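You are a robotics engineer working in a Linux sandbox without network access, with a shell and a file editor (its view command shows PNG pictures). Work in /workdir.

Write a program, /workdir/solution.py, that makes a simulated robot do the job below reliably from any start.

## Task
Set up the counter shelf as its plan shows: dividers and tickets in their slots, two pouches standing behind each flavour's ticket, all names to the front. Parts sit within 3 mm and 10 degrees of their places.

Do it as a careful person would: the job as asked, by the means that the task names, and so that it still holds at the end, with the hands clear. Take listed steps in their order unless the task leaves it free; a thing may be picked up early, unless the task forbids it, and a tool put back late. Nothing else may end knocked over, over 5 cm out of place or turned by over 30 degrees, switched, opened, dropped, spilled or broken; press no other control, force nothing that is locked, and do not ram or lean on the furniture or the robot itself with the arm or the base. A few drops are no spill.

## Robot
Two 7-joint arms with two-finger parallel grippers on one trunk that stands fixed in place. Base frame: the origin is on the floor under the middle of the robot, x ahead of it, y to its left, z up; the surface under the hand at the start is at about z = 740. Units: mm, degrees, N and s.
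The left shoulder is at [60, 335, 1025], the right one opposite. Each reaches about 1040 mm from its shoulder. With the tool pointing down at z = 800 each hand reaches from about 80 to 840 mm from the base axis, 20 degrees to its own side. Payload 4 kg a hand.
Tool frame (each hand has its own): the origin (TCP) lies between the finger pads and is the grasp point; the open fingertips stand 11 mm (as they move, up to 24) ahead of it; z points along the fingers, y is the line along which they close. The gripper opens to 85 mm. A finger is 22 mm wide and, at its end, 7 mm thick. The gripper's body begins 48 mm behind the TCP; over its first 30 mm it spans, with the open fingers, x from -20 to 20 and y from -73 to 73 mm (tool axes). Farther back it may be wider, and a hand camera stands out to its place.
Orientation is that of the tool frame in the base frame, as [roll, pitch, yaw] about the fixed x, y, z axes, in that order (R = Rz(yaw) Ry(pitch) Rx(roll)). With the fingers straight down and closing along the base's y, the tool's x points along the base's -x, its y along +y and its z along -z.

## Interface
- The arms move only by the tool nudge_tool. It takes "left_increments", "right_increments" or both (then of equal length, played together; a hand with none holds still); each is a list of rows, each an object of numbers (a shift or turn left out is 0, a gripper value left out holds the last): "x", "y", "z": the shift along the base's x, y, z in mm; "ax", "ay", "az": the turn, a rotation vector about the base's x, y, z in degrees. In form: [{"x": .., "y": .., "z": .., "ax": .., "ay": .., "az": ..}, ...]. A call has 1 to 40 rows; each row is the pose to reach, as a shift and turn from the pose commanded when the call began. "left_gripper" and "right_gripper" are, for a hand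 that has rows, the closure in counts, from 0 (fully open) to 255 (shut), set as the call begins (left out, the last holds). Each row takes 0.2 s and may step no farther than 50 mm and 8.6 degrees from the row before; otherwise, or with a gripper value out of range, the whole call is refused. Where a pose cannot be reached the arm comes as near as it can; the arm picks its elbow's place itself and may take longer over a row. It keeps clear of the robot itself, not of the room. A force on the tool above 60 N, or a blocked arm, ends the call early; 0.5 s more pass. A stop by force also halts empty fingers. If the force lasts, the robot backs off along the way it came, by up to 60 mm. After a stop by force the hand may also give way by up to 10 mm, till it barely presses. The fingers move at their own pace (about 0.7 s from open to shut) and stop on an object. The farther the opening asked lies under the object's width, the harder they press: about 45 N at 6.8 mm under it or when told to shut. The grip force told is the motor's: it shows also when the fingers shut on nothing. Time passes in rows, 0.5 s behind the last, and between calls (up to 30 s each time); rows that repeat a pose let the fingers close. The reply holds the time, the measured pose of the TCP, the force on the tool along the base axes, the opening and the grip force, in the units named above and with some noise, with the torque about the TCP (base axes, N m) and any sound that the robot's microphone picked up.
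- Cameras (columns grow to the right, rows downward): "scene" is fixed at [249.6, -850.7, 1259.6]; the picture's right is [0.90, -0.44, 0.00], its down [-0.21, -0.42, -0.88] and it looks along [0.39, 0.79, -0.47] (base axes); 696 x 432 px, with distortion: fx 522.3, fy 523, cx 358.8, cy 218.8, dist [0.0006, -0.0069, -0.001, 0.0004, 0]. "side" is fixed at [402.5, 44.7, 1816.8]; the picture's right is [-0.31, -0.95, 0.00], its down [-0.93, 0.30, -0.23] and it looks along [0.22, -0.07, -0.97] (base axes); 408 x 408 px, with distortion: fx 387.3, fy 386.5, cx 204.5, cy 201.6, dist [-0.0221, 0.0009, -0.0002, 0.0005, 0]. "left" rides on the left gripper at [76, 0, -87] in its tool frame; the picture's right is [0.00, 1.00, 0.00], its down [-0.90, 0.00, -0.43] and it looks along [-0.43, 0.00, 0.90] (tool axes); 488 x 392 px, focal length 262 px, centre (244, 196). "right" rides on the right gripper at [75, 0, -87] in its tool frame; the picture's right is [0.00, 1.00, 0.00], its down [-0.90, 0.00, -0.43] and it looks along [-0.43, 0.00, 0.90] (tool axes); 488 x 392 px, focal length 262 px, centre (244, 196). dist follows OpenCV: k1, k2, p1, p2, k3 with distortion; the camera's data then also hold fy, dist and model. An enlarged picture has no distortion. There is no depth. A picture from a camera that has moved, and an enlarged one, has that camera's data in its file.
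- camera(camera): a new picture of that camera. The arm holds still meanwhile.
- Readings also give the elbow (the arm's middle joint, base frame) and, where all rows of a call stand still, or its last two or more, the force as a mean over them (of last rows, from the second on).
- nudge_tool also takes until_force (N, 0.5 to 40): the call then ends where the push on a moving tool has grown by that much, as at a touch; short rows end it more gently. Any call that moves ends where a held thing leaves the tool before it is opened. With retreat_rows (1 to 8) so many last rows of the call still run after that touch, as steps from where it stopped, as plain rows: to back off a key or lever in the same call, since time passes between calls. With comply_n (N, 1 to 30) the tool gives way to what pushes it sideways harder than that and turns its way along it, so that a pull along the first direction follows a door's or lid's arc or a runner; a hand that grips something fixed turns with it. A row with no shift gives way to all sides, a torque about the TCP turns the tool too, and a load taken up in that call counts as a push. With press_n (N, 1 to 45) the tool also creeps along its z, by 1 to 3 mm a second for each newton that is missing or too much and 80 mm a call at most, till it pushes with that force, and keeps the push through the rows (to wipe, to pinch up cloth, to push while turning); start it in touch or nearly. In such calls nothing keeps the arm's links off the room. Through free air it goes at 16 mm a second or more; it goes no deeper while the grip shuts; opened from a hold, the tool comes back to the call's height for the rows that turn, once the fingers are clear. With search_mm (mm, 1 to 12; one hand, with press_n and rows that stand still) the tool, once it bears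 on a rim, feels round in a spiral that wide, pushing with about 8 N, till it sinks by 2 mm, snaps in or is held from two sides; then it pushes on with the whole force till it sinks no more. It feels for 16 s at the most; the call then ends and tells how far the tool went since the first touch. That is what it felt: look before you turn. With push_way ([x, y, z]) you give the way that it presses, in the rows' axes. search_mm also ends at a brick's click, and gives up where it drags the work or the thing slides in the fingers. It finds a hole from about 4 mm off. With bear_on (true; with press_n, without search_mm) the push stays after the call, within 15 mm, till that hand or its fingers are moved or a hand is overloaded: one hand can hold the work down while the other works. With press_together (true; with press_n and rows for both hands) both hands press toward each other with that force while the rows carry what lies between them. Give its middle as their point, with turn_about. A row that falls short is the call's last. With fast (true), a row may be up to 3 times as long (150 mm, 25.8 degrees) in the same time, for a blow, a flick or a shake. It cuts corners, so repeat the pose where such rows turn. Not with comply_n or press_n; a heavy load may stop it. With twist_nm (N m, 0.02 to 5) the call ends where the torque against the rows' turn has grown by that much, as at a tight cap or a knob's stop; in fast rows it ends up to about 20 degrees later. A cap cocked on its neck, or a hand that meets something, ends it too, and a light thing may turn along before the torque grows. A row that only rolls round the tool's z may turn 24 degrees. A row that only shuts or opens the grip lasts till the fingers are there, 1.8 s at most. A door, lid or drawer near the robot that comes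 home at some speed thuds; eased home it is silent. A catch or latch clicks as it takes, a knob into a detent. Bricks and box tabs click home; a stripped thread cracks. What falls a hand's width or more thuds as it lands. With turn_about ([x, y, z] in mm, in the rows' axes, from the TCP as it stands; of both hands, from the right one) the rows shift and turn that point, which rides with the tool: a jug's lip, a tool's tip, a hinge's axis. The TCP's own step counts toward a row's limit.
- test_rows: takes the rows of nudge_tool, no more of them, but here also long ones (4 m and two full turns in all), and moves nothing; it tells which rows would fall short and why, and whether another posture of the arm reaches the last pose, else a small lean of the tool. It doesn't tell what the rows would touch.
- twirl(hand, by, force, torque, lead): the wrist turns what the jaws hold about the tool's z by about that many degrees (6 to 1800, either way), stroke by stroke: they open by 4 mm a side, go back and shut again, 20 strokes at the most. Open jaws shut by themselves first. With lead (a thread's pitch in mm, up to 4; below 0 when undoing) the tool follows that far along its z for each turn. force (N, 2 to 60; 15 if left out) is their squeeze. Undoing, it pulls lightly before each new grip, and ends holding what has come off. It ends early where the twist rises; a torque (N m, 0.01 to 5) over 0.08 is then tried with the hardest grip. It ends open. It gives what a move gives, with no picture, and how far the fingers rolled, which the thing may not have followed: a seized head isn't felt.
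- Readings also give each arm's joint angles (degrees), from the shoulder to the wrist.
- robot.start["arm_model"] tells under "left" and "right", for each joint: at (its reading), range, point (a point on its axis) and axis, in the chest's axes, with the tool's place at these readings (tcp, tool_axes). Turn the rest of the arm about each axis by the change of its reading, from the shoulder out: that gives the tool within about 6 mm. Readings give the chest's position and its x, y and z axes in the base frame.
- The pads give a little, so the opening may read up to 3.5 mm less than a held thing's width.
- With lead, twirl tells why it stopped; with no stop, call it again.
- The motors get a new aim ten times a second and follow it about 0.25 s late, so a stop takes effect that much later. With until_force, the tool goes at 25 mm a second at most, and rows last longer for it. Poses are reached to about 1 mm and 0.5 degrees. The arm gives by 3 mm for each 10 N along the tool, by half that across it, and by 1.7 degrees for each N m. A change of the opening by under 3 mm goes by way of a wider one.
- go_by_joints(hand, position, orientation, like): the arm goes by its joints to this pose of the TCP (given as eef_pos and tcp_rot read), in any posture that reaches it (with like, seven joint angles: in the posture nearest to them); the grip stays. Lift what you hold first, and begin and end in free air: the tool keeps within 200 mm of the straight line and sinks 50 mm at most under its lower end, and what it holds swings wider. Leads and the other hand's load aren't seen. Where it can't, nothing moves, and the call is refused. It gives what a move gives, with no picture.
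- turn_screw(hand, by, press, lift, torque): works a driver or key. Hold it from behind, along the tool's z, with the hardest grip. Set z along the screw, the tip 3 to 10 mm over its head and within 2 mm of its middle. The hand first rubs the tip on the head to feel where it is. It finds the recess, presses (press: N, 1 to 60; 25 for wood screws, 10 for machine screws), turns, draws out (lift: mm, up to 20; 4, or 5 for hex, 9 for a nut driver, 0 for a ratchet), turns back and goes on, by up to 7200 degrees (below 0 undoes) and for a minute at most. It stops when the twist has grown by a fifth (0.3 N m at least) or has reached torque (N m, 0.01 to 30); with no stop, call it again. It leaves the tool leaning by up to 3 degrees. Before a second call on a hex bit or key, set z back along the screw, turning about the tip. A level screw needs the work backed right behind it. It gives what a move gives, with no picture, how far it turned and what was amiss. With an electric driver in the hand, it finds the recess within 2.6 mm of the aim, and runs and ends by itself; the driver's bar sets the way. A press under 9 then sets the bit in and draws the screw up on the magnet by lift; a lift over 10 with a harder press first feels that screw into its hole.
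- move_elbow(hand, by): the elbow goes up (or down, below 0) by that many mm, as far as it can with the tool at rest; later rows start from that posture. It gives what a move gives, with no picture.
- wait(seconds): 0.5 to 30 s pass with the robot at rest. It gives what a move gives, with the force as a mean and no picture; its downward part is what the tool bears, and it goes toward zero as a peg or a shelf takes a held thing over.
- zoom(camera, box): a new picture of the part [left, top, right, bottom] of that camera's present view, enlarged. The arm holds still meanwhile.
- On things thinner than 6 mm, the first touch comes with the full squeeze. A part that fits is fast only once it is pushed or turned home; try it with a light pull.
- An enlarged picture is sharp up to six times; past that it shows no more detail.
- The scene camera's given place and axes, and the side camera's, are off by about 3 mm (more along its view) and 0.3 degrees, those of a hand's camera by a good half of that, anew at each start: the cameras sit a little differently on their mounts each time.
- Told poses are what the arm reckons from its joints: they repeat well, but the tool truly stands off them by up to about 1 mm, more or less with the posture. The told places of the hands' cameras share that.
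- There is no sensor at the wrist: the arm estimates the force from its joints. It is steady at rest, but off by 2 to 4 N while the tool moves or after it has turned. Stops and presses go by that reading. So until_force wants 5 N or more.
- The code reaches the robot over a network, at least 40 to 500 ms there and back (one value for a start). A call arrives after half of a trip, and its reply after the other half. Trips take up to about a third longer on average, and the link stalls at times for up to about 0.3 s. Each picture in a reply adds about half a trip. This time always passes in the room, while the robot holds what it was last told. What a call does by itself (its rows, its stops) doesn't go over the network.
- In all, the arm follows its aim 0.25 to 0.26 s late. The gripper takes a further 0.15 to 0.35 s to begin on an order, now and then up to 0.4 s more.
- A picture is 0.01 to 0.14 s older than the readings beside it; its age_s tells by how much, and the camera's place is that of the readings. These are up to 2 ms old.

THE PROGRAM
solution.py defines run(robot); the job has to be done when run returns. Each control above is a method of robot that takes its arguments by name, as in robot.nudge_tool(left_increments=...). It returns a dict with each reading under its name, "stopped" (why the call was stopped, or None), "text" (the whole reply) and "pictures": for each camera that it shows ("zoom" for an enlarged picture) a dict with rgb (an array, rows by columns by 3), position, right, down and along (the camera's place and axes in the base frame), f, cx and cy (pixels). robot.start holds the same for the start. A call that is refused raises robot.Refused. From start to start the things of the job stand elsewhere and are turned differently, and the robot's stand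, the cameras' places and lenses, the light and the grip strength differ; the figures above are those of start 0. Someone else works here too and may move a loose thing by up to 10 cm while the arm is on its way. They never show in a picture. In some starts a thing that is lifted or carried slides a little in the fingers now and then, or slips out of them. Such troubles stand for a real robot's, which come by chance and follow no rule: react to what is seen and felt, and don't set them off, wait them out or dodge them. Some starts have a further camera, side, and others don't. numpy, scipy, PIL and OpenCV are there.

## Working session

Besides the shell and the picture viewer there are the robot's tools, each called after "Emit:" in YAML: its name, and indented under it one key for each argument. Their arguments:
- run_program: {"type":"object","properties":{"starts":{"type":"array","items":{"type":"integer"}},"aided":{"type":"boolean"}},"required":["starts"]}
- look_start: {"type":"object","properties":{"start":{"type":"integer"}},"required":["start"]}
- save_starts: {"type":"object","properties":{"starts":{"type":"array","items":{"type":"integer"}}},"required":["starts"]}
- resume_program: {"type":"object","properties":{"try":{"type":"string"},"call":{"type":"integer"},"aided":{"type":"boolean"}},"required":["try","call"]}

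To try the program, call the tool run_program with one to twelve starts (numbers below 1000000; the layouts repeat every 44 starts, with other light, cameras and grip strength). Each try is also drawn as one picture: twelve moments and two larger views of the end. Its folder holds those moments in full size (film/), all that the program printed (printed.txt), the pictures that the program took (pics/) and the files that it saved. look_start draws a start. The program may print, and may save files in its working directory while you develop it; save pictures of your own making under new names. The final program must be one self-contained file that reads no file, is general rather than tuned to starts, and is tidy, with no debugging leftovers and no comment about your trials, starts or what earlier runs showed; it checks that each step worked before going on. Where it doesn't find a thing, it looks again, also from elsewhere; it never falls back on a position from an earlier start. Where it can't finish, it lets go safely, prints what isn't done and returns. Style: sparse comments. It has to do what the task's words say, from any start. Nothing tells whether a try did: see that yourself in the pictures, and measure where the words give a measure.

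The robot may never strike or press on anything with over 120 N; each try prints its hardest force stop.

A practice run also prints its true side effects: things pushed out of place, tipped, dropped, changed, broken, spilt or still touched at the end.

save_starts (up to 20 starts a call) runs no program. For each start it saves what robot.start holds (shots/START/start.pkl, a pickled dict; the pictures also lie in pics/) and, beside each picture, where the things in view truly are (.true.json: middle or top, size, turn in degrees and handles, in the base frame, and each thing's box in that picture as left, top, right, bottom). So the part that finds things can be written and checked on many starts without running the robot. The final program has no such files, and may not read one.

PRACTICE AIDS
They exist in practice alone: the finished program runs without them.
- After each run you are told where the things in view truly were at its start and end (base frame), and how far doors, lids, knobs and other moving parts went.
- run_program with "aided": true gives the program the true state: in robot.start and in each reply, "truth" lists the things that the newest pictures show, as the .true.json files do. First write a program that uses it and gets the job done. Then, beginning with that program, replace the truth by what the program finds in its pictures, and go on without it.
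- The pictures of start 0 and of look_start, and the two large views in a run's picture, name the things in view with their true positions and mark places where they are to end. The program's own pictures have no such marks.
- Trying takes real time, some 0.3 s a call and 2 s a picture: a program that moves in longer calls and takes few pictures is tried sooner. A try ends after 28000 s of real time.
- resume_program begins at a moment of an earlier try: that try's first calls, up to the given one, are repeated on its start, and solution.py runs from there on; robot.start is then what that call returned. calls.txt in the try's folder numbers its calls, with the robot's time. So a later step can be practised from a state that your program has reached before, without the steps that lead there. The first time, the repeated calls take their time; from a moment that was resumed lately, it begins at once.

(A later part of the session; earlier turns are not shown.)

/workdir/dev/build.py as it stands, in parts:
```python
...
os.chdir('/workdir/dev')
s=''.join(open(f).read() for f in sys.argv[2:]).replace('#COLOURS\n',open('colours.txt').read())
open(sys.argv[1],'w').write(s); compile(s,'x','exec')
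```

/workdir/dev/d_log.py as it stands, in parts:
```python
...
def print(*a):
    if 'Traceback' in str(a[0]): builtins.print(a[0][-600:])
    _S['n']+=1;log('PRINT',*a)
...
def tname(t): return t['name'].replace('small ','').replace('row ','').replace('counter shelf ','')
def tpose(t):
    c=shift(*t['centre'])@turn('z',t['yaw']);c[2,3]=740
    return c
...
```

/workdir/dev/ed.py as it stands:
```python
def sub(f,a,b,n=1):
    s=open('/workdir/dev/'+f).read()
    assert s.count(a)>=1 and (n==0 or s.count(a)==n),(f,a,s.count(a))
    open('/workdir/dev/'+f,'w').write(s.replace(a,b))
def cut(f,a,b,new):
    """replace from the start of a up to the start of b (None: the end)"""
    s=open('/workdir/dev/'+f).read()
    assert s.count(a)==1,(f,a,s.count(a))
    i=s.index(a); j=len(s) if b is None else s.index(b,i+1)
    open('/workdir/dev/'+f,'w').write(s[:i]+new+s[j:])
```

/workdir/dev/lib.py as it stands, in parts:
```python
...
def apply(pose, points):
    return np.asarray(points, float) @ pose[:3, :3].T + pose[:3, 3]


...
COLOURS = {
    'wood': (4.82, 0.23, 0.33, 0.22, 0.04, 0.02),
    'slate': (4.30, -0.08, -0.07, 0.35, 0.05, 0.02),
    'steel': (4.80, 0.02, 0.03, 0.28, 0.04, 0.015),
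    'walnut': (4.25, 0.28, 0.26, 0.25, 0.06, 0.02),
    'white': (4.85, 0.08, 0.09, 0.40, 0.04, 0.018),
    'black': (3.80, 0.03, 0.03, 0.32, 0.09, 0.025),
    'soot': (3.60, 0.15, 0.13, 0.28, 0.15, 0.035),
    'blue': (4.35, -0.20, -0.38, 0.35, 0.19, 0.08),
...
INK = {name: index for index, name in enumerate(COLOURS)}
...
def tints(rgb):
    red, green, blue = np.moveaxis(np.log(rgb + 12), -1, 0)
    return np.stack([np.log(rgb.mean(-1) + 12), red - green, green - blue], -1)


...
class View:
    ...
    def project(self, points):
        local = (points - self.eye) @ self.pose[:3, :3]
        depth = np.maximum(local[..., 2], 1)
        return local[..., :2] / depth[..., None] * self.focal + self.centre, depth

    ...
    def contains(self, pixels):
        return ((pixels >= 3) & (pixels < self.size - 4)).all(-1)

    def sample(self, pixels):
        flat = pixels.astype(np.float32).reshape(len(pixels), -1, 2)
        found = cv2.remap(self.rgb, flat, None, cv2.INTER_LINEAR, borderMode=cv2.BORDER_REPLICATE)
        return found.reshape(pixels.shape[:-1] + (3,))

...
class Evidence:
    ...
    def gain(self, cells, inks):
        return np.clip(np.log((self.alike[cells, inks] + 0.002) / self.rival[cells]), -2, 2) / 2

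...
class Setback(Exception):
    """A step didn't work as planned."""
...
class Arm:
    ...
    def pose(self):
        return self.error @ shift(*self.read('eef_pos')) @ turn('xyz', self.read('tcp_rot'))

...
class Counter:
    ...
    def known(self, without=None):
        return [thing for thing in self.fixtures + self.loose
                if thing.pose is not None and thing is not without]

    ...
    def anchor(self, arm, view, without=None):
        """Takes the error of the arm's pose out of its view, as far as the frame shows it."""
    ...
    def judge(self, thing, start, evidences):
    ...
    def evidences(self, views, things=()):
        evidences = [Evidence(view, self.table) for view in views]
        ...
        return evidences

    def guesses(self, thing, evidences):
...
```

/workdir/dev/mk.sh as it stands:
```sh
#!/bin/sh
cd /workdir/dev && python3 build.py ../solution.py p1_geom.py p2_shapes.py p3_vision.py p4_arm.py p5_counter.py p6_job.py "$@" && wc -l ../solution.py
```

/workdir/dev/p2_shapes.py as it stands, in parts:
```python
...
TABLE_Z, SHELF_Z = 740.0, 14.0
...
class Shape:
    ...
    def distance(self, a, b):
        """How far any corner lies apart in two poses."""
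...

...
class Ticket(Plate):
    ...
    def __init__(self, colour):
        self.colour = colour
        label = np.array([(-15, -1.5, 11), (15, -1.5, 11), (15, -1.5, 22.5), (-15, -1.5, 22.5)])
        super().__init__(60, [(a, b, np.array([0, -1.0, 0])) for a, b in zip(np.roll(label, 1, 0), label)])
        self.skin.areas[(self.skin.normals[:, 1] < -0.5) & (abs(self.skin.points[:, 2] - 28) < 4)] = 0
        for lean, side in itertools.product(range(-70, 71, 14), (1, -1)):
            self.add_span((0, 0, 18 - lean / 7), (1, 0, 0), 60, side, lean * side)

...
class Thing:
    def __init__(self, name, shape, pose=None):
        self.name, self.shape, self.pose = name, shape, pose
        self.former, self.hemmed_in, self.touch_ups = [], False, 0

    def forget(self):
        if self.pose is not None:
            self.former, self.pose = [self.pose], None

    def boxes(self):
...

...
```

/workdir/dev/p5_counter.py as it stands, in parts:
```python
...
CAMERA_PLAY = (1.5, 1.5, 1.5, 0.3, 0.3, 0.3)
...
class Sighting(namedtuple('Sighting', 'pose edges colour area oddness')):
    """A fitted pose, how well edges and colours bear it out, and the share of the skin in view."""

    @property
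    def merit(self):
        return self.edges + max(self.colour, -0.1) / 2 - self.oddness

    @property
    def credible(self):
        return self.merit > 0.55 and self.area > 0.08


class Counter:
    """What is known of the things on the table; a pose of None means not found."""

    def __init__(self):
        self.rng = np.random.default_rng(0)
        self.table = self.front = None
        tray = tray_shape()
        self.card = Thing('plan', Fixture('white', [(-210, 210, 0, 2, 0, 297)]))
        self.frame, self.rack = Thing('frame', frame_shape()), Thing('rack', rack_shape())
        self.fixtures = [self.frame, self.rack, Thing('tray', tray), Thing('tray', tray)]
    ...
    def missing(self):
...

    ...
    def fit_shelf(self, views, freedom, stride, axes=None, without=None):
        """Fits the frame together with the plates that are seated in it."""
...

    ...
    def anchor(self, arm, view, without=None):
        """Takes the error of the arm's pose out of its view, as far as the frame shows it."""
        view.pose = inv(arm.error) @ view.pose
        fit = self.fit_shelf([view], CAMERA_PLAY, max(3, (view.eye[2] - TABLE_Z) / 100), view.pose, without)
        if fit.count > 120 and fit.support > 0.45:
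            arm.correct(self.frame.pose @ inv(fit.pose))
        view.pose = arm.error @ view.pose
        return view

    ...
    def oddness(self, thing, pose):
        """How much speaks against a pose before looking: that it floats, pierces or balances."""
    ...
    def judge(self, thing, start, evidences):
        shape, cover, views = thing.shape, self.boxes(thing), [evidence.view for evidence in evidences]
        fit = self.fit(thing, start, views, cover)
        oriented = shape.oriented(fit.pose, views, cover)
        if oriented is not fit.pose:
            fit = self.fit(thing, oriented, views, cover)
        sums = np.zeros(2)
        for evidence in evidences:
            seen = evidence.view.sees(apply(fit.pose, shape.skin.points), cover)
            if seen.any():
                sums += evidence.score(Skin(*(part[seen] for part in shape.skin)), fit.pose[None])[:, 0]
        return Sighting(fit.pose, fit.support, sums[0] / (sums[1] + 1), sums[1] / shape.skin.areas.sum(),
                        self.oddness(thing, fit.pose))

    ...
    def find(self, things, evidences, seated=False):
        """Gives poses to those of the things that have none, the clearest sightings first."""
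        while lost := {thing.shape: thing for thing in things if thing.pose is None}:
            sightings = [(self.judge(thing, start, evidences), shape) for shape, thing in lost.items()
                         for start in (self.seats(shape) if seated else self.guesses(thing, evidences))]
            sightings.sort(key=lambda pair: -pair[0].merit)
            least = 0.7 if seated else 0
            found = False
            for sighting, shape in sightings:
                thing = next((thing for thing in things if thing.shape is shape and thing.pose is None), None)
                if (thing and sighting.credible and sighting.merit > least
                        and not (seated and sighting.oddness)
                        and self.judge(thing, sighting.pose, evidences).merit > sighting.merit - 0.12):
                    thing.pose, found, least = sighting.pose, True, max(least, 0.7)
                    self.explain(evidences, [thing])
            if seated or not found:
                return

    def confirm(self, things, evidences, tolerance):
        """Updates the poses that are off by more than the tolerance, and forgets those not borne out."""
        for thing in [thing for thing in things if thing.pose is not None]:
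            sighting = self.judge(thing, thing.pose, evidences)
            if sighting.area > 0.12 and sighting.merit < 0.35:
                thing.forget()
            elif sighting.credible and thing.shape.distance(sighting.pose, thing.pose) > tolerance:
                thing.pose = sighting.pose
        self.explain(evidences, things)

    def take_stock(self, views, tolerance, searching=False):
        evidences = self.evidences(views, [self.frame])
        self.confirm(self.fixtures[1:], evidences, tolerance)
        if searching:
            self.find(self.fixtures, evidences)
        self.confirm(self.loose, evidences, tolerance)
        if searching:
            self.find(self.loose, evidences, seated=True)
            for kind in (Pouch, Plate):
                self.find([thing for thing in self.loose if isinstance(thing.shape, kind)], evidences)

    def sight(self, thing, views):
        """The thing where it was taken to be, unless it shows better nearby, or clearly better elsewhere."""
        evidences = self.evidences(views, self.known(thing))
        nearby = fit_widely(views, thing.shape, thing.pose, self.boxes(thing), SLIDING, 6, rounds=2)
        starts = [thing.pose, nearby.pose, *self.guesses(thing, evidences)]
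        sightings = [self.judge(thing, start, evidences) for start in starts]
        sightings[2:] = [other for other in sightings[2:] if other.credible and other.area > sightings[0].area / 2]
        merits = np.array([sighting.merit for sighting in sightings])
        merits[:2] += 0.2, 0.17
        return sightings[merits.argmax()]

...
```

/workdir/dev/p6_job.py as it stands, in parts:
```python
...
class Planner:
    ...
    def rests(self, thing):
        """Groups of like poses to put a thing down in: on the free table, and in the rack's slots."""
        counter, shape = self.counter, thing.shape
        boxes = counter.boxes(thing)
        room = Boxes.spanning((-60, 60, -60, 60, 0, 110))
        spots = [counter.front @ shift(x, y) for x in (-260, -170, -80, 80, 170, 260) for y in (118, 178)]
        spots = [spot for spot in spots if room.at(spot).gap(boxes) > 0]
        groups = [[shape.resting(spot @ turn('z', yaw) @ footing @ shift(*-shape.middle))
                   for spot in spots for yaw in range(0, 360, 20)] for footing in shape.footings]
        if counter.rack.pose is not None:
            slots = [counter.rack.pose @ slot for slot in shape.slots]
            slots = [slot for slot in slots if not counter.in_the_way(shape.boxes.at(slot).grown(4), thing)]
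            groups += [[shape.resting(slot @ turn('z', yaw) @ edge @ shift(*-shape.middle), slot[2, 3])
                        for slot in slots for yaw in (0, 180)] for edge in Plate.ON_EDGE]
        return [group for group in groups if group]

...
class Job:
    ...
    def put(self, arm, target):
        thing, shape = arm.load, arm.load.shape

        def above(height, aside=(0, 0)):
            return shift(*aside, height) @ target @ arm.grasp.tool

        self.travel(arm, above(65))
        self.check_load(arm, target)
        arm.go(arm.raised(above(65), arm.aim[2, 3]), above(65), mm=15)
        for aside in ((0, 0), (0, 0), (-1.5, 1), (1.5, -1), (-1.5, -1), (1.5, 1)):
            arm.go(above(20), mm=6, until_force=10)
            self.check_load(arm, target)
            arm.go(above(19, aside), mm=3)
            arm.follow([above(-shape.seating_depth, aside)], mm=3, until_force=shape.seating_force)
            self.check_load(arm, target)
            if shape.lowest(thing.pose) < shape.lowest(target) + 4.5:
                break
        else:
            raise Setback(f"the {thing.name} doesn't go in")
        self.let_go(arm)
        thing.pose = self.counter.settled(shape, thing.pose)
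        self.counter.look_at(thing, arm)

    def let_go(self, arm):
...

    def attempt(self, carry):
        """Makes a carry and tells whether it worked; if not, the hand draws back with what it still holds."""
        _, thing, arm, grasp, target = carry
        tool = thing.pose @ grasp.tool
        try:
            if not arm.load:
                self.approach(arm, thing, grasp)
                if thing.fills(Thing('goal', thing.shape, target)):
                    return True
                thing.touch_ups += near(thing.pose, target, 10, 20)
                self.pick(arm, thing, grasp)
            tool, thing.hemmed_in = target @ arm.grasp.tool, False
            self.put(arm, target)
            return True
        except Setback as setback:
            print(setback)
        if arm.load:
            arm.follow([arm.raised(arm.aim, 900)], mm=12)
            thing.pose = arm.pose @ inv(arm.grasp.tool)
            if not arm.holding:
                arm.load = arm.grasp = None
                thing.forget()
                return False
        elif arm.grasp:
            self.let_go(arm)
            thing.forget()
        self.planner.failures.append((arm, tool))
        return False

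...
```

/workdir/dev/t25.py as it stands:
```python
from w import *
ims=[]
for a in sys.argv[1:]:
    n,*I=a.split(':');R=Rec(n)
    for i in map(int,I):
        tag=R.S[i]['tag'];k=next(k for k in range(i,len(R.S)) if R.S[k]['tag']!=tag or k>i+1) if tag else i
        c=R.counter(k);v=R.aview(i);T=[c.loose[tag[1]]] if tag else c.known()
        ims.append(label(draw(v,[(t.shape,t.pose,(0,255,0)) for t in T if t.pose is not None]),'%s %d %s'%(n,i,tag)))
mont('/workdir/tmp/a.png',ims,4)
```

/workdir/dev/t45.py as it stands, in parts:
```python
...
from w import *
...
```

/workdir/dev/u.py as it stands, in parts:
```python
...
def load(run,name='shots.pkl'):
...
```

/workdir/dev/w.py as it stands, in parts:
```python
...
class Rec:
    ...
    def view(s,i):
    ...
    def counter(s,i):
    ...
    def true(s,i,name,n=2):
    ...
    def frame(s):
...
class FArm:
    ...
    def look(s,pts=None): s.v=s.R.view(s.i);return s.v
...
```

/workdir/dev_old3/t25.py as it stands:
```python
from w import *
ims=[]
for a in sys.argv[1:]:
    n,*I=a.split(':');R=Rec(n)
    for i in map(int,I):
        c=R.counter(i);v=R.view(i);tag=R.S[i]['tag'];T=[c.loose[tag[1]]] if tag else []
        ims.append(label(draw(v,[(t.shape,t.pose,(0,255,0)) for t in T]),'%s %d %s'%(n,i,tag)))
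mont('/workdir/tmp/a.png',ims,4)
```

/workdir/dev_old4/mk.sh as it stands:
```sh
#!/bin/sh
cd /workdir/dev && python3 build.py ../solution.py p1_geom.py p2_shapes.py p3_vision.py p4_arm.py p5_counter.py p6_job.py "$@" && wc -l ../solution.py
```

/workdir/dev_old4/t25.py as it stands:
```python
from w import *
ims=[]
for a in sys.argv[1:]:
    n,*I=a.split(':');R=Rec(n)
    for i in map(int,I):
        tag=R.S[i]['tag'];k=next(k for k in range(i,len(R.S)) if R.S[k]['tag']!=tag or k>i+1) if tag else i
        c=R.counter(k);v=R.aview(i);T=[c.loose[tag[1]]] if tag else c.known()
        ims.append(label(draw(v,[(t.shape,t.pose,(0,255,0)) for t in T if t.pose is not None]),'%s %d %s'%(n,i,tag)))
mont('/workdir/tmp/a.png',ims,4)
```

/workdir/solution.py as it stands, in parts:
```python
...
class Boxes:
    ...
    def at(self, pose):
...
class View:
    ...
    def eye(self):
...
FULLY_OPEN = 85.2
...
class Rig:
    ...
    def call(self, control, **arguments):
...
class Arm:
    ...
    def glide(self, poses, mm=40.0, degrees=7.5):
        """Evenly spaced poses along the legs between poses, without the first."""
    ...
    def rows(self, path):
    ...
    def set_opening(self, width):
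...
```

View /workdir/tmp/a.png

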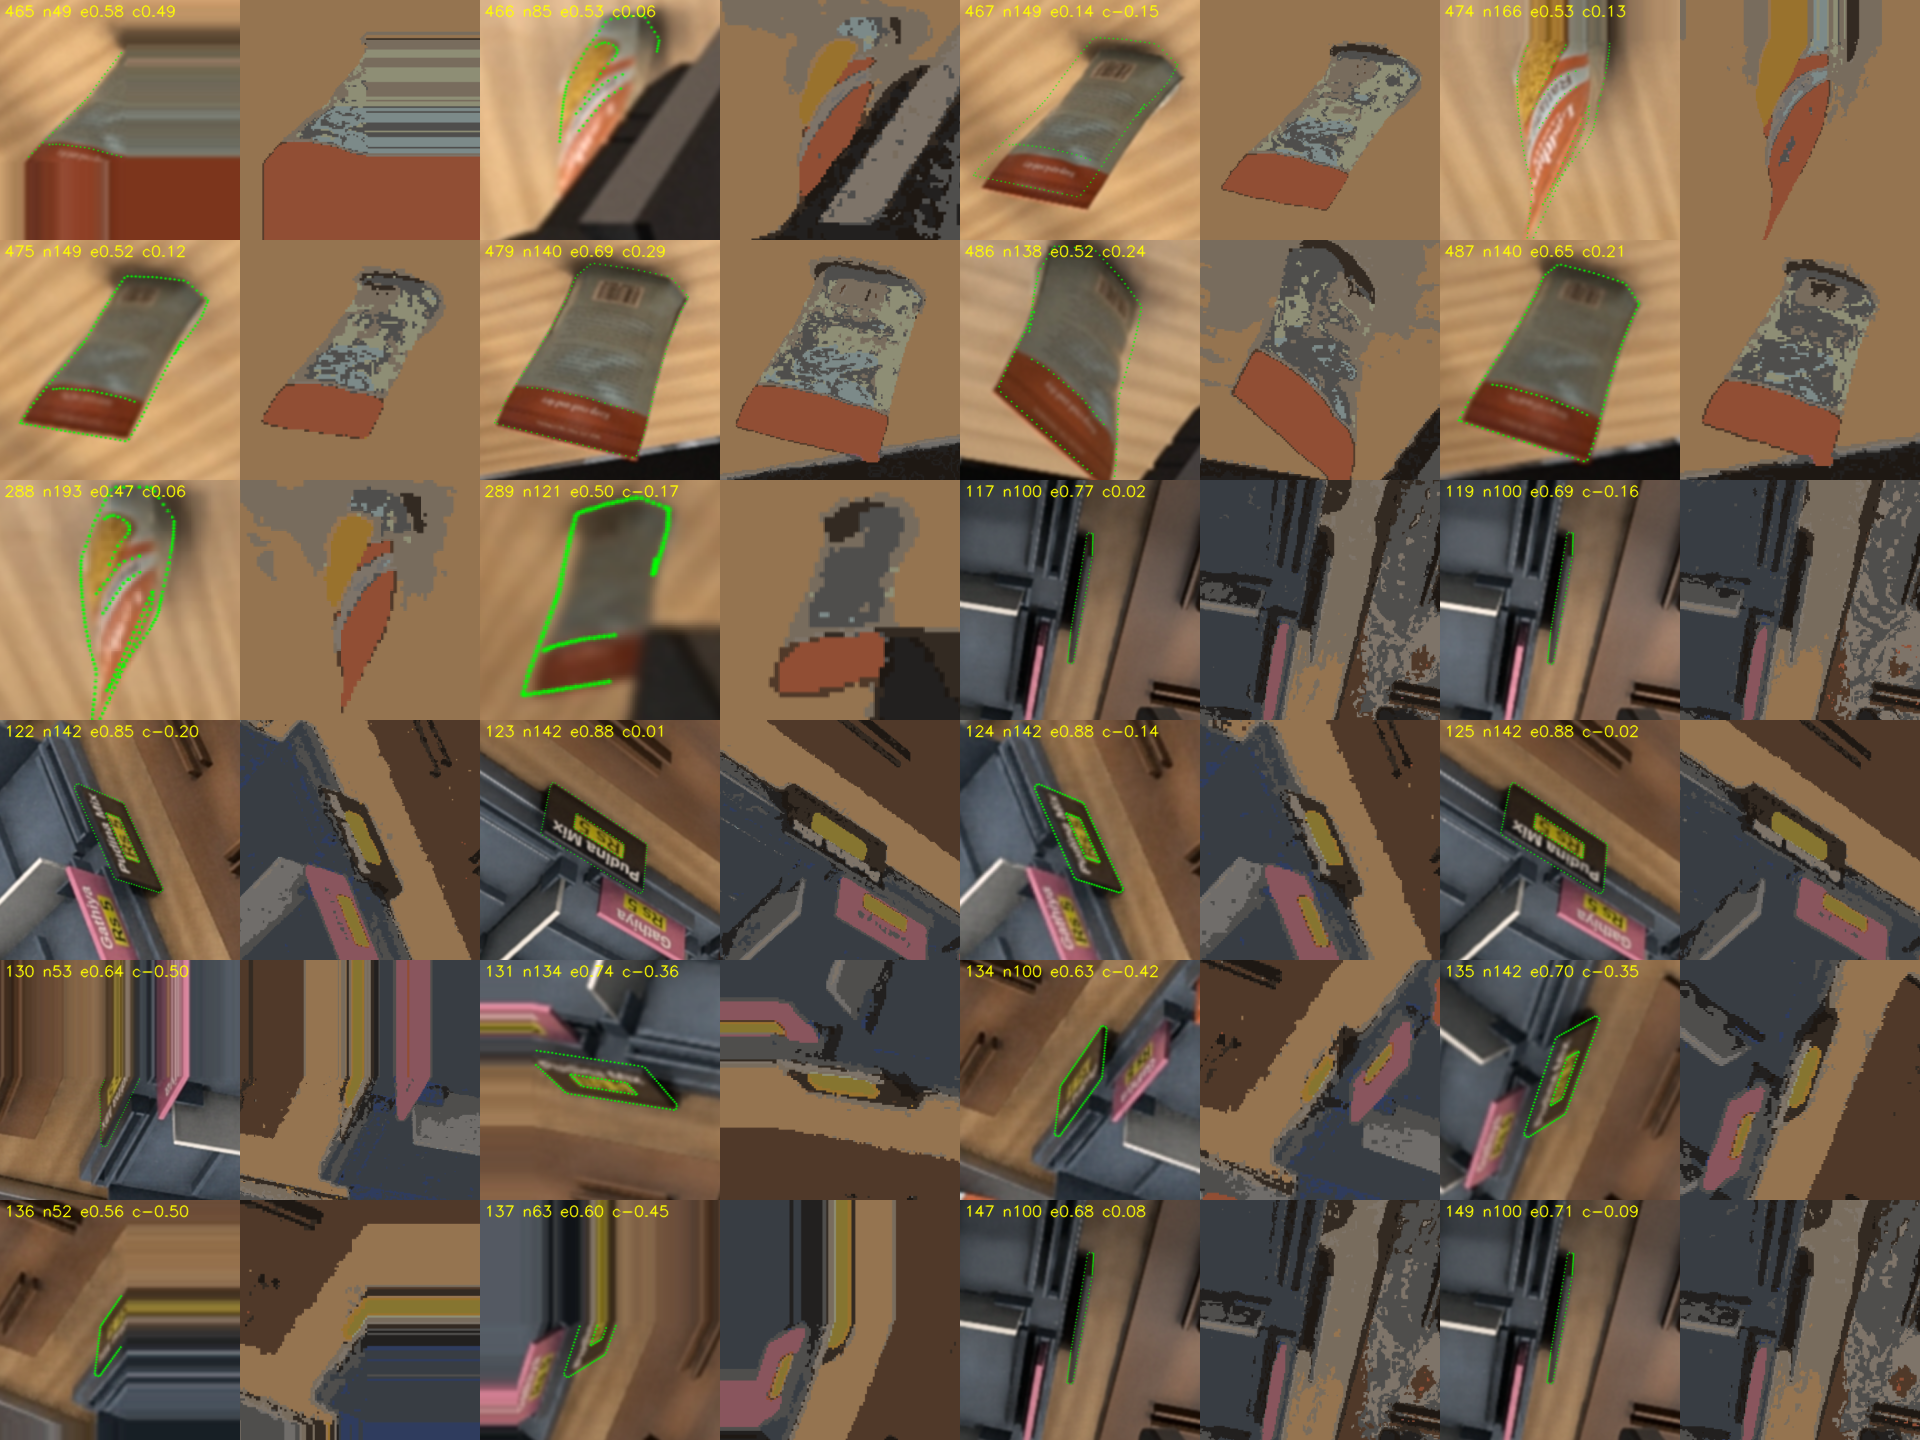

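```bash
cd /workdir/dev && cat > t47.py <<'E'
from w import *
R=Rec('012_start1');i,j=114,150;c=R.counter(i);F=R.frame()
T=next(t for p in R.S[i:j] for t in p['truth'] if 'pudina mix ticket' in t['name']);P=c.frame.pose@inv(F)@tpose(T);t=next(t for t in c.loose if t.name==tname(T))
def av(k): a=FArm(R,k);return c.anchor(a,a.look())
V=[av(k) for k in (122,123,131,135)];ev=c.evidences(V,c.known());P=c.judge(t,P,ev).pose;sk=t.shape.skin
for e in ev:
    v=e.view;pts=apply(P,sk.points);px,d=v.project(pts);cells=((px+.5)/2).astype(int);cells=cells[:,1]*e.columns+cells[:,0]
    for ink in ('soot','yellow'):
        m=(sk.inks==INK[ink])&(sk.normals[:,1]<-.5)&(sk.areas>0)&v.contains(px);k=cells[m]
        print(v.index,ink,m.sum(),'gain',np.percentile(e.gain(k,INK[ink]),(20,50,80)),'alike',np.median(e.alike[k,INK[ink]]).round(3),'max',np.median(e.alike[k].max(1)).round(3),'rival',np.median(e.rival[k]).round(3),'tint',np.median(tints(v.sample(px[m])),0),list(COLOURS)[np.bincount(e.alike[k].argmax(1)).argmax()])
E
python3 t47.py; sed -n 1,40p t32.py
```

```text
122 soot 84 gain [-1.   -0.32  0.22] alike 0.053 max 0.299 rival 0.051 tint [3.97 0.19 0.25] brown
122 yellow 21 gain [0.99 1.   1.  ] alike 0.256 max 0.256 rival 0.034 tint [4.53 0.12 0.9 ] yellow
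123 soot 84 gain [-0.64 -0.2   0.63] alike 0.199 max 0.456 rival 0.079 tint [3.71 0.19 0.22] brown
123 yellow 21 gain [0.33 0.49 0.92] alike 0.009 max 0.009 rival 0.004 tint [4.45 0.11 1.24] yellow
131 soot 83 gain [-1.   -0.74 -0.2 ] alike 0.012 max 0.176 rival 0.04 tint [4.12 0.21 0.3 ] brown
131 yellow 21 gain [0.97 1.   1.  ] alike 0.238 max 0.238 rival 0.032 tint [4.55 0.12 0.85] yellow
135 soot 84 gain [-0.98 -0.66 -0.08] alike 0.012 max 0.142 rival 0.038 tint [4.11 0.21 0.29] brown
135 yellow 21 gain [1. 1. 1.] alike 0.321 max 0.321 rival 0.041 tint [4.49 0.12 0.81] yellow
# colour samples of well-known things
from w import *
import pickle
rng=np.random.default_rng(0);rows=[]
for n in sys.argv[1:]:
    R=Rec(n);F=R.frame()
    for i in range(34,len(R.S)-2):
        p=R.S[i]
        if rng.random()>(.5 if p['tag'] else .3) or (p['f']<300 and not p['tag']): continue
        k=i+2 if p['tag'] and p['tag'][2]==p['cam'] else i+1 if p['tag'] else i
        if p['tag'] and (p['tag'][0]!='at' or R.S[k]['hold']): k=i
        if p['hold']: continue
        c=R.counter(k);v=R.aview(i)
        for t in c.loose:
            if t.pose is None: continue
            e,tr=R.err(i,t,n=1)
            if tr is None or norm(e)>3: continue
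            sk=t.shape.skin;P=apply(t.pose,sk.points);N=sk.normals@t.pose[:3,:3].T;fr=dot(N,unit(v.eye-P))
            m=(fr>.25)&(sk.areas>0)&(abs(sk.points[:,0])<(45 if t.name=='divider' else 24))&(abs(sk.normals[:,1])>.5)&(sk.points[:,2]>5)&(sk.points[:,2]<t.shape.middle[2]*2-4)
            m[m]=v.sees(P[m],c.boxes(t).grown(2))
            if m.any(): rows.append(np.c_[sk.inks[m],v.sample(v.project(P[m])[0]),N[m],fr[m],np.full(m.sum(),int(n.split('start')[1])),np.full(m.sum(),'pouch' in t.name),P[m,2]-740,np.full(m.sum(),c.floor(t.middle())-740)])
D=np.vstack(rows);np.save('/workdir/tmp/col.npy',D);print(len(D))
```

```bash
cd /workdir/dev && python3 - <<'E'
from ed import *
sub('colours.txt',"(3.60, 0.15, 0.13, 0.28, 0.15, 0.035)","(3.70, 0.15, 0.155, 0.30, 0.14, 0.038)")
sub('p2_shapes.py',"""< 4)] = 0
""","""< 4)] = 0
        self.skin.areas[self.skin.inks == INK['yellow']] *= 2
""")
sub('p5_counter.py',"""        fit = self.fit_shelf([view], CAMERA_PLAY, max(3, (view.eye[2] - TABLE_Z) / 100), view.pose, without)
        if fit.count > 120 and""","""        height = view.eye[2] - TABLE_Z
        fit = self.fit_shelf([view], CAMERA_PLAY, max(3, height / 100), view.pose, without)
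        if fit.count > max(110, 0.7 * height) and""")
sub('p5_counter.py',"if sighting.area > 0.12 and sighting.merit < 0.35:","if sighting.area > 0.12 and sighting.merit < (0.25 if sighting.oddness else 0.35):")
cut('p5_counter.py',"    @property\n    def credible","\nclass Counter",'''    def credible(self, searches=0):
        """The longer a thing has been searched for, the poorer a sighting is followed up."""
        return self.merit > 0.55 - 0.07 * min(searches, 3) and self.area > 0.08

''')
sub('p5_counter.py',"if (thing and sighting.credible and","if (thing and sighting.credible(thing.searches) and")
sub('p5_counter.py',"elif sighting.credible and","elif sighting.credible() and")
sub('p5_counter.py',"if other.credible and other","if other.credible() and other")
sub('p5_counter.py',"""isinstance(thing.shape, kind)], evidences)
""","""isinstance(thing.shape, kind)], evidences)
            for thing in self.missing():
                thing.searches += 1
""")
sub('p2_shapes.py',"""        self.former, self.hemmed_in, self.touch_ups = [], False, 0

    def forget(self):
        if self.pose is not None:
            self.former, self.pose = [self.pose], None
""","""        self.former, self.refuted = [], []
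        self.hemmed_in, self.touch_ups, self.searches = False, 0, 0

    def forget(self, refuted=False):
        if self.pose is not None:
            self.refuted += [self.pose] * refuted
            self.former, self.pose = [self.pose], None
""")
sub('p5_counter.py',"""        return Sighting(fit.pose, fit.support, sums[0] / (sums[1] + 1), sums[1] / shape.skin.areas.sum(),
                        self.oddness(thing, fit.pose))""","""        refutations = sum(shape.distance(fit.pose, pose) < 10 for pose in thing.refuted)
        return Sighting(fit.pose, fit.support, sums[0] / (sums[1] + 1), sums[1] / shape.skin.areas.sum(),
                        self.oddness(thing, fit.pose) + 0.08 * refutations)""")
sub('p5_counter.py',"""            thing.forget()
            raise Setback(f"the {thing.name} isn't""","""            thing.forget(refuted=True)
            raise Setback(f"the {thing.name} isn't""")
sub('p6_job.py',"""            self.let_go(arm)
            thing.forget()
""","""            self.let_go(arm)
            thing.forget(refuted=True)
""")
sub('p6_job.py',"""            tool, thing.hemmed_in = target @ arm.grasp.tool, False
""","""            thing.hemmed_in, thing.searches, thing.refuted = False, 0, []
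            tool = target @ arm.grasp.tool
""")
sub('p6_job.py',"""        boxes = counter.boxes(thing)
        room""","""        boxes = sum((lost.shape.boxes.at(pose) for lost in counter.missing() for pose in lost.former),
                    counter.boxes(thing))
        room""")
E
(python3 t45.py 012_start2:288 012_start0:452:488 012_start1:8:32 > ../tmp/o1 & sleep 3; python3 t45.py 012_start1:114:150 012_start2:8:32 012_start3:8:32 > ../tmp/o2; wait); cat ../tmp/o1 ../tmp/o2 | sed 's/array//g' | tr -s ' '
```

```text
== 012_start2:288 missing []
 missing [] 2
== 012_start0:452:488 missing ['ratlami sev pouch']
 missing ['ratlami sev pouch'] 28
== 012_start1:8:32 missing ['rack', 'tray', 'tray', 'divider', 'divider', 'divider', 'aloo sev ticket', 'ratlami sev ticket', 'gathiya ticket', 'pudina mix ticket', 'aloo sev pouch', 'ratlami sev pouch', 'gathiya pouch', 'pudina mix pouch', 'aloo sev pouch', 'ratlami sev pouch', 'gathiya pouch', 'pudina mix pouch']
 rack (([ 1., -152., 8.]), ([-0., -0., 1.]), ([nan, nan, nan]))
 tray (([322., -72., 5.]), ([-0., -0., 1.]), ([nan, nan, nan]))
 tray (([-326., -71., 5.]), ([ 0., -0., 1.]), ([nan, nan, nan]))
 divider (([ -36., -152., 26.]), ([-0., -0., 1.]), ([ 0.44, -0.31, -0. ]))
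 divider (([ 37., -152., 26.]), ([0., 0., 1.]), ([ 1.03, -0.2 , -0. ]))
 divider (([ 1., -152., 26.]), ([-0., 0., 1.]), ([ 0.71, -0.27, -0. ]))
 aloo sev ticket (([ 117., -175., 26.]), ([-0., 0., 1.]), ([1.75, 0.59, 0. ]))
 ratlami sev ticket (([-114., -176., 26.]), ([0., 0., 1.]), ([ 0.66, -0.4 , -0. ]))
 gathiya ticket (([ 116., -127., 26.]), ([-0., 0., 1.]), ([1.35, 0.52, 0. ]))
 pudina mix ticket (([-115., -128., 26.]), ([-0., 0., 1.]), ([ 0.27, -0.24, -0. ]))
 aloo sev pouch (([-381., -121., 16.]), ([-0. , -0.99, -0.14]), ([ 1.07, -1.8 , 0.75]))
 ratlami sev pouch (([ 270., -117., 13.]), ([ 0.04, 0.99, -0.14]), ([ 1.93, 0.49, -1.64]))
 gathiya pouch (([278., 1., 56.]), ([ 0., -0., 1.]), ([0.85, 0.79, 0.25]))
 pudina mix pouch (([ 367., -125., 14.]), ([-0. , -0.99, -0.14]), ([ 2.26, 1.03, -1.29]))
 aloo sev pouch (([380., -8., 56.]), ([-0., 0., 1.]), ([1.69, 1.41, 0.25]))
 ratlami sev pouch (([-275., -0., 56.]), ([-0., -0., 1.]), ([-0.77, -0.4 , -0.75]))
 gathiya pouch (([-271., -121., 16.]), ([ 0. , 0.99, -0.14]), ([-0.06, -1.57, 2.05]))
 pudina mix pouch (([-352., -1., 56.]), ([0., 0., 1.]), ([-0.22, -0.97, 0.25]))
 missing [] 95
== 012_start1:114:150 missing ['pudina mix ticket']
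 missing ['pudina mix ticket'] 33
== 012_start2:8:32 missing ['rack', 'tray', 'tray', 'divider', 'divider', 'divider', 'aloo sev ticket', 'ratlami sev ticket', 'gathiya ticket', 'pudina mix ticket', 'aloo sev pouch', 'ratlami sev pouch', 'gathiya pouch', 'pudina mix pouch', 'aloo sev pouch', 'ratlami sev pouch', 'gathiya pouch', 'pudina mix pouch']
 rack (([ 1., -151., 8.]), ([-0., -0., 1.]), ([nan, nan, nan]))
 tray (([324., -90., 5.]), ([ 0., -0., 1.]), ([nan, nan, nan]))
 tray (([-325., -70., 5.]), ([0., 0., 1.]), ([nan, nan, nan]))
 divider (([ -36., -152., 26.]), ([-0., 0., 1.]), ([ 0.41, 0.21, -0. ]))
 divider (([ 0., -152., 26.]), ([-0., -0., 1.]), ([ 0.42, 0.34, -0. ]))
 divider (([ 36., -152., 26.]), ([-0., -0., 1.]), ([ 0.22, 0.37, -0. ]))
 aloo sev ticket (([ 116., -176., 26.]), ([-0., 0., 1.]), ([1.38, 0.44, 0. ]))
 ratlami sev ticket (([-114., -175., 26.]), ([0., 0., 1.]), ([ 1.35, 0.67, -0. ]))
 gathiya ticket (([ 116., -128., 26.]), ([-0., 0., 1.]), ([1.11, 0.44, 0. ]))
 pudina mix ticket (([-115., -127., 26.]), ([0., 0., 1.]), ([ 0.31, 0.8 , -0. ]))
 aloo sev pouch (([-382., -121., 16.]), ([-0. , -0.99, -0.14]), ([ 0.17, -1.65, 0.75]))
 ratlami sev pouch (([ 277., -141., 17.]), ([-0. , 0.99, -0.14]), ([3.06, 2.16, 1.69]))
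 gathiya pouch (([-272., -121., 16.]), ([-0. , 0.99, -0.14]), ([-0.91, -1.81, 2.05]))
 pudina mix pouch (([-377., -3., 56.]), ([0., 0., 1.]), ([-0.36, -2.23, 0.25]))
 aloo sev pouch (([373., -18., 56.]), ([-0., -0., 1.]), ([1.51, 3.71, 0.25]))
 ratlami sev pouch (([-275., 0., 56.]), ([ 0., -0., 1.]), ([-0.9 , 0.1 , -0.75]))
 gathiya pouch (([271., -23., 56.]), ([-0., -0., 1.]), ([2.26, 2.44, 0.25]))
 pudina mix pouch (([ 373., -136., 14.]), ([ 0. , -0.99, -0.14]), ([ 2.42, 4.12, -1.29]))
 missing [] 91
== 012_start3:8:32 missing ['rack', 'tray', 'tray', 'divider', 'divider', 'divider', 'aloo sev ticket', 'ratlami sev ticket', 'gathiya ticket', 'pudina mix ticket', 'aloo sev pouch', 'ratlami sev pouch', 'gathiya pouch', 'pudina mix pouch', 'aloo sev pouch', 'ratlami sev pouch', 'gathiya pouch', 'pudina mix pouch']
 rack (([ 16., -164., 8.]), ([-0., -0., 1.]), ([nan, nan, nan]))
 tray (([-326., -69., 5.]), ([ 0., -0., 1.]), ([nan, nan, nan]))
 tray (([319., -56., 5.]), ([ 0., -0., 1.]), ([nan, nan, nan]))
 divider (([ -20., -161., 26.]), ([-0., -0., 1.]), ([ 0.1 , -0.22, 0. ]))
 divider (([ 16., -163., 26.]), ([-0., -0., 1.]), ([ 0.09, -0.59, 0. ]))
 divider (([ 52., -164., 26.]), ([-0., 0., 1.]), ([ 0.03, -0.22, 0. ]))
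 aloo sev ticket (([ 130., -191., 26.]), ([-0., -0., 1.]), ([ 0.21, -0.14, 0. ]))
 ratlami sev ticket (([ -99., -181., 26.]), ([-0., 0., 1.]), ([0.6 , 0.74, 0. ]))
 gathiya ticket (([ 132., -143., 26.]), ([-0., 0., 1.]), ([ 0.26, -0.25, 0. ]))
 pudina mix ticket (([ -98., -133., 26.]), ([0., 0., 1.]), ([0.29, 0.75, 0. ]))
 aloo sev pouch (([-381., -119., 16.]), ([-0. , -0.99, -0.14]), ([ 0.81, -0.01, 0.75]))
 ratlami sev pouch (([ 267., -104., 17.]), ([ 0. , 0.99, -0.14]), ([ 0.32, -1.97, 1.69]))
 gathiya pouch (([-271., -119., 16.]), ([-0. , 0.99, -0.14]), ([-0.36, 0.11, 2.05]))
 pudina mix pouch (([ 364., -111., 14.]), ([-0. , -0.99, -0.14]), ([ 0.86, -1.41, -1.29]))
 aloo sev pouch (([376., 6., 56.]), ([0., 0., 1.]), ([ 0.49, -0.94, 0.25]))
 ratlami sev pouch (([-275., 1., 56.]), ([-0., -0., 1.]), ([-0.52, 1.14, -0.75]))
 gathiya pouch (([275., 15., 56.]), ([-0., -0., 1.]), ([-0.11, -0.2 , 0.25]))
 pudina mix pouch (([-388., -10., 56.]), ([0., 0., 1.]), ([0.69, 0.05, 0.25]))
 missing [] 76
```

```bash
cd /workdir/dev && cat > t48.py <<'E'
# top sightings for missing things: RUN:first:last
from w import *
for a in sys.argv[1:]:
    n,i,j=a.split(':');i,j=int(i),int(j);R=Rec(n);c=R.counter(j-1)
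    def av(k): a=FArm(R,k);return c.anchor(a,a.look())
    V=[av(k) for k in range(i,j) if R.S[k]['f']>263];ev=c.evidences(V,c.known())
    for t in c.missing():
      print(a,t.name,{tuple(apply(inv(R.frame()),x['centre']).round().tolist())+(x['tilt'],) for x in R.true(i,t.name,j-i)})
      for rep in range(2):
        S=sorted((c.judge(t,g,ev) for g in c.guesses(t,ev)),key=lambda s:-s.merit)
        print('  ',' | '.join('%s %.2f (e%.2f c%.2f a%.1f)'%(apply(inv(c.frame.pose)@s.pose,t.shape.middle).round().astype(int),s.merit,*s[1:4]) for s in S[:3]))
E
(python3 t48.py 012_start0:452:488 > ../tmp/o1 & sleep 3; python3 t48.py 012_start1:114:150 > ../tmp/o2; wait); cat ../tmp/o1 ../tmp/o2 | tr -s ' '
```

```text
012_start0:452:488 ratlami sev pouch {(-169.0, -350.0, 53.0, 0), (-45.0, 27.0, 67.0, 0)}
 [-170 -349 52] 0.49 (e0.51 c0.15 a1.7) | [-170 -349 52] 0.49 (e0.51 c0.15 a1.7) | [ 5 358 12] 0.11 (e0.21 c0.00 a0.0)
 [-170 -349 52] 0.49 (e0.51 c0.15 a1.7) | [-170 -349 52] 0.49 (e0.51 c0.15 a1.7) | [-46 -18 66] 0.06 (e0.11 c-0.95 a3.2)
012_start1:114:150 pudina mix ticket {(89.0, -72.0, 18.0, 0)}
 [ 90 -72 18] 0.64 (e0.78 c0.12 a2.0) | [-191 278 32] 0.28 (e0.31 c0.55 a0.4) | [-109 -180 26] 0.22 (e0.27 c-0.58 a1.6)
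 [ 90 -72 18] 0.64 (e0.78 c0.12 a2.0) | [-567 60 1] 0.64 (e0.46 c0.55 a0.5) | [-192 291 22] 0.31 (e0.33 c0.35 a0.5)
012_start1:114:150 aloo sev pouch {(-382.0, -119.0, 15.0, 98), (378.0, -9.0, 56.0, 0)}
 [-381 -121 16] 1.00 (e0.76 c0.68 a1.5) | [-381 -121 16] 1.00 (e0.76 c0.68 a1.5) | [379 -8 56] 0.92 (e0.74 c0.57 a0.6)
 [-381 -121 16] 1.00 (e0.76 c0.68 a1.5) | [-381 -121 16] 1.00 (e0.76 c0.68 a1.5) | [379 -8 56] 0.93 (e0.74 c0.58 a0.6)
012_start1:114:150 ratlami sev pouch {(-274.0, 0.0, 57.0, 0), (268.0, -117.0, 15.0, 98)}
 [ 270 -117 14] 0.98 (e0.77 c0.82 a1.4) | [ 270 -118 17] 0.94 (e0.65 c0.78 a1.4) | [-275 0 56] 0.93 (e0.75 c0.55 a1.2)
 [ 270 -117 14] 0.98 (e0.77 c0.82 a1.4) | [ 270 -118 17] 0.94 (e0.65 c0.78 a1.4) | [-275 0 56] 0.93 (e0.75 c0.55 a1.2)
012_start1:114:150 gathiya pouch {(277.0, -0.0, 56.0, 0), (-271.0, -119.0, 14.0, 100)}
 [277 1 56] 1.02 (e0.70 c0.83 a1.1) | [277 1 56] 1.02 (e0.70 c0.83 a1.1) | [-271 -120 16] 1.02 (e0.71 c0.81 a1.9)
 [277 1 56] 1.02 (e0.70 c0.83 a1.1) | [277 1 56] 1.02 (e0.70 c0.83 a1.1) | [-271 -120 16] 1.02 (e0.71 c0.81 a1.9)
012_start1:114:150 pudina mix pouch {(-352.0, 0.0, 56.0, 0), (365.0, -126.0, 15.0, 97)}
 [ 366 -125 14] 0.89 (e0.75 c0.49 a1.2) | [ 366 -125 14] 0.89 (e0.75 c0.49 a1.2) | [-353 0 56] 0.67 (e0.62 c0.30 a1.1)
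 [ 366 -125 14] 0.89 (e0.75 c0.49 a1.2) | [ 366 -125 14] 0.89 (e0.75 c0.49 a1.2) | [-353 0 56] 0.67 (e0.62 c0.30 a1.1)
012_start1:114:150 aloo sev pouch {(-382.0, -119.0, 15.0, 98), (378.0, -9.0, 56.0, 0)}
 [-381 -121 16] 1.00 (e0.76 c0.68 a1.5) | [379 -8 56] 0.93 (e0.74 c0.58 a0.6) | [379 -8 56] 0.92 (e0.74 c0.57 a0.6)
 [-381 -121 16] 1.00 (e0.76 c0.68 a1.5) | [379 -8 56] 0.93 (e0.74 c0.58 a0.6) | [379 -8 56] 0.92 (e0.74 c0.57 a0.6)
012_start1:114:150 ratlami sev pouch {(-274.0, 0.0, 57.0, 0), (268.0, -117.0, 15.0, 98)}
 [ 270 -117 14] 0.98 (e0.77 c0.82 a1.4) | [-275 0 56] 0.93 (e0.75 c0.55 a1.2) | [-275 0 56] 0.93 (e0.75 c0.55 a1.2)
 [ 270 -117 14] 0.97 (e0.77 c0.82 a1.4) | [-275 0 56] 0.93 (e0.75 c0.55 a1.2) | [-275 0 56] 0.93 (e0.75 c0.55 a1.2)
012_start1:114:150 gathiya pouch {(277.0, -0.0, 56.0, 0), (-271.0, -119.0, 14.0, 100)}
 [277 1 56] 1.02 (e0.70 c0.83 a1.1) | [-271 -120 16] 1.02 (e0.71 c0.81 a1.9) | [-271 -120 16] 1.02 (e0.71 c0.81 a1.9)
 [277 1 56] 1.02 (e0.70 c0.83 a1.1) | [-271 -120 16] 1.02 (e0.71 c0.81 a1.9) | [-271 -120 16] 1.02 (e0.71 c0.81 a1.9)
012_start1:114:150 pudina mix pouch {(-352.0, 0.0, 56.0, 0), (365.0, -126.0, 15.0, 97)}
 [ 366 -125 14] 0.89 (e0.75 c0.49 a1.2) | [-353 0 56] 0.67 (e0.62 c0.30 a1.1) | [-353 0 56] 0.67 (e0.62 c0.29 a1.1)
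 [ 366 -125 14] 0.89 (e0.75 c0.49 a1.2) | [-353 0 56] 0.67 (e0.62 c0.30 a1.1) | [-353 0 56] 0.67 (e0.62 c0.30 a1.1)
```

```bash
cd /workdir/dev && python3 t25.py 012_start1:128:129:140:141
```

```text
(no output)
```

View /workdir/tmp/a.png

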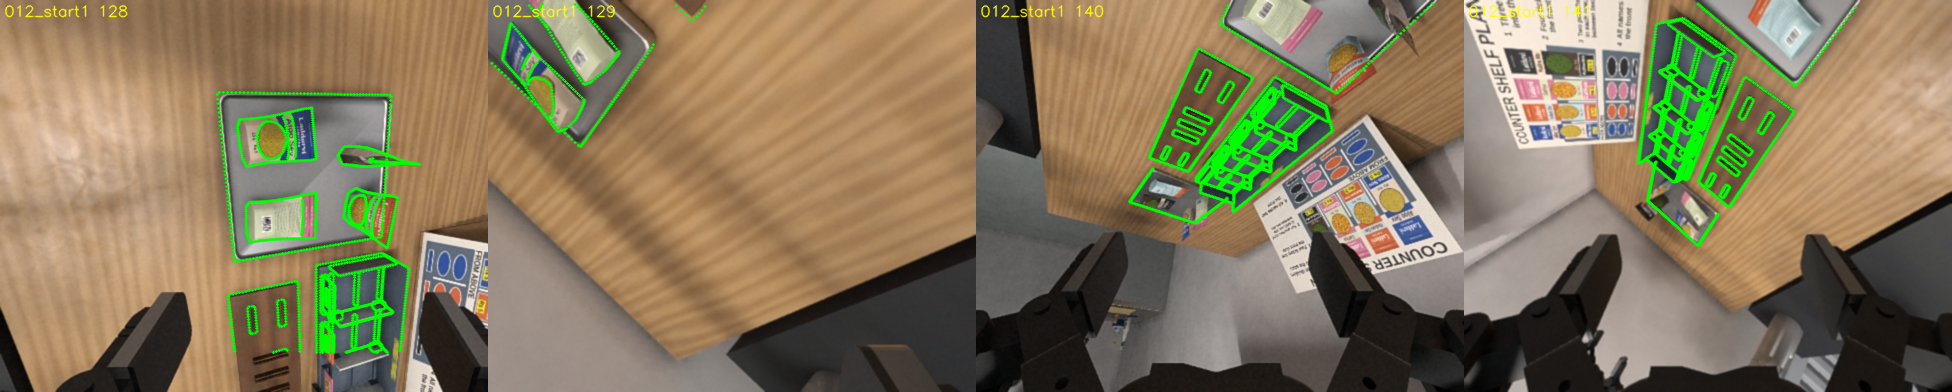

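```bash
cd /workdir/dev && cat > mkdrop.py <<'E'
# mkdrop.py limit plates:0,1 pouches:2,3  -> d_drop.py
import sys,pickle
modes={}
for a in sys.argv[2:]:
    k,L=a.split(':')
    for n in L.split(','): modes[tuple(round(float(x)) for x in pickle.load(open(f'/workdir/shots/{n}/start.pkl','rb'))['left_eef_pos'])]=k
open('/workdir/dev/d_drop.py','w').write('''
_S['limit']=%s;_S['most']=30;_S['drops']=0
_MODES=%r
_rng=np.random.default_rng(int(time.time()*1000)%%100000)
def _go(self,*poses,_o=Arm.go,**k):
    mode=next((m for p,m in _MODES.items() if norm(np.subtract(p,self.rig.robot.start['left_eef_pos']))<2),None)
    if k.get('mm')==28 and self.load and mode==('pouches' if 'pouch' in self.load.name else 'plates') and _S['drops']<6 and not getattr(self.load,'dropped',0) and _rng.random()<.75:
        path=self.glide([self.aim,*poses,poses[-1]],28);i=int(_rng.integers(max(1,len(path)-1)));_S['drops']+=1;self.load.dropped=1
        if i: _o(self,*path[:i],mm=40)
        w=self.opening;self.rig.call('nudge_tool',**self.rows((path+path[-1:]*3)[i:i+4]),**{self.name+'_gripper':int(max(0,(FULLY_OPEN-self.width-8)/.336))})
        self.aim=self.pose;self.set_opening(w);raise Setback('TESTDROP from %%s'%%apply(inv(_S['job'].counter.frame.pose),self.pose[:3,3]).round())
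    return _o(self,*poses,**k)
Arm.go=_go
'''%(sys.argv[1],modes))
E
python3 mkdrop.py 520 plates:6 && ./mk.sh d_log.py d_drop.py && python3 -m pyflakes ../solution.py 2>/dev/null | head
```

```text
1950 ../solution.py
```

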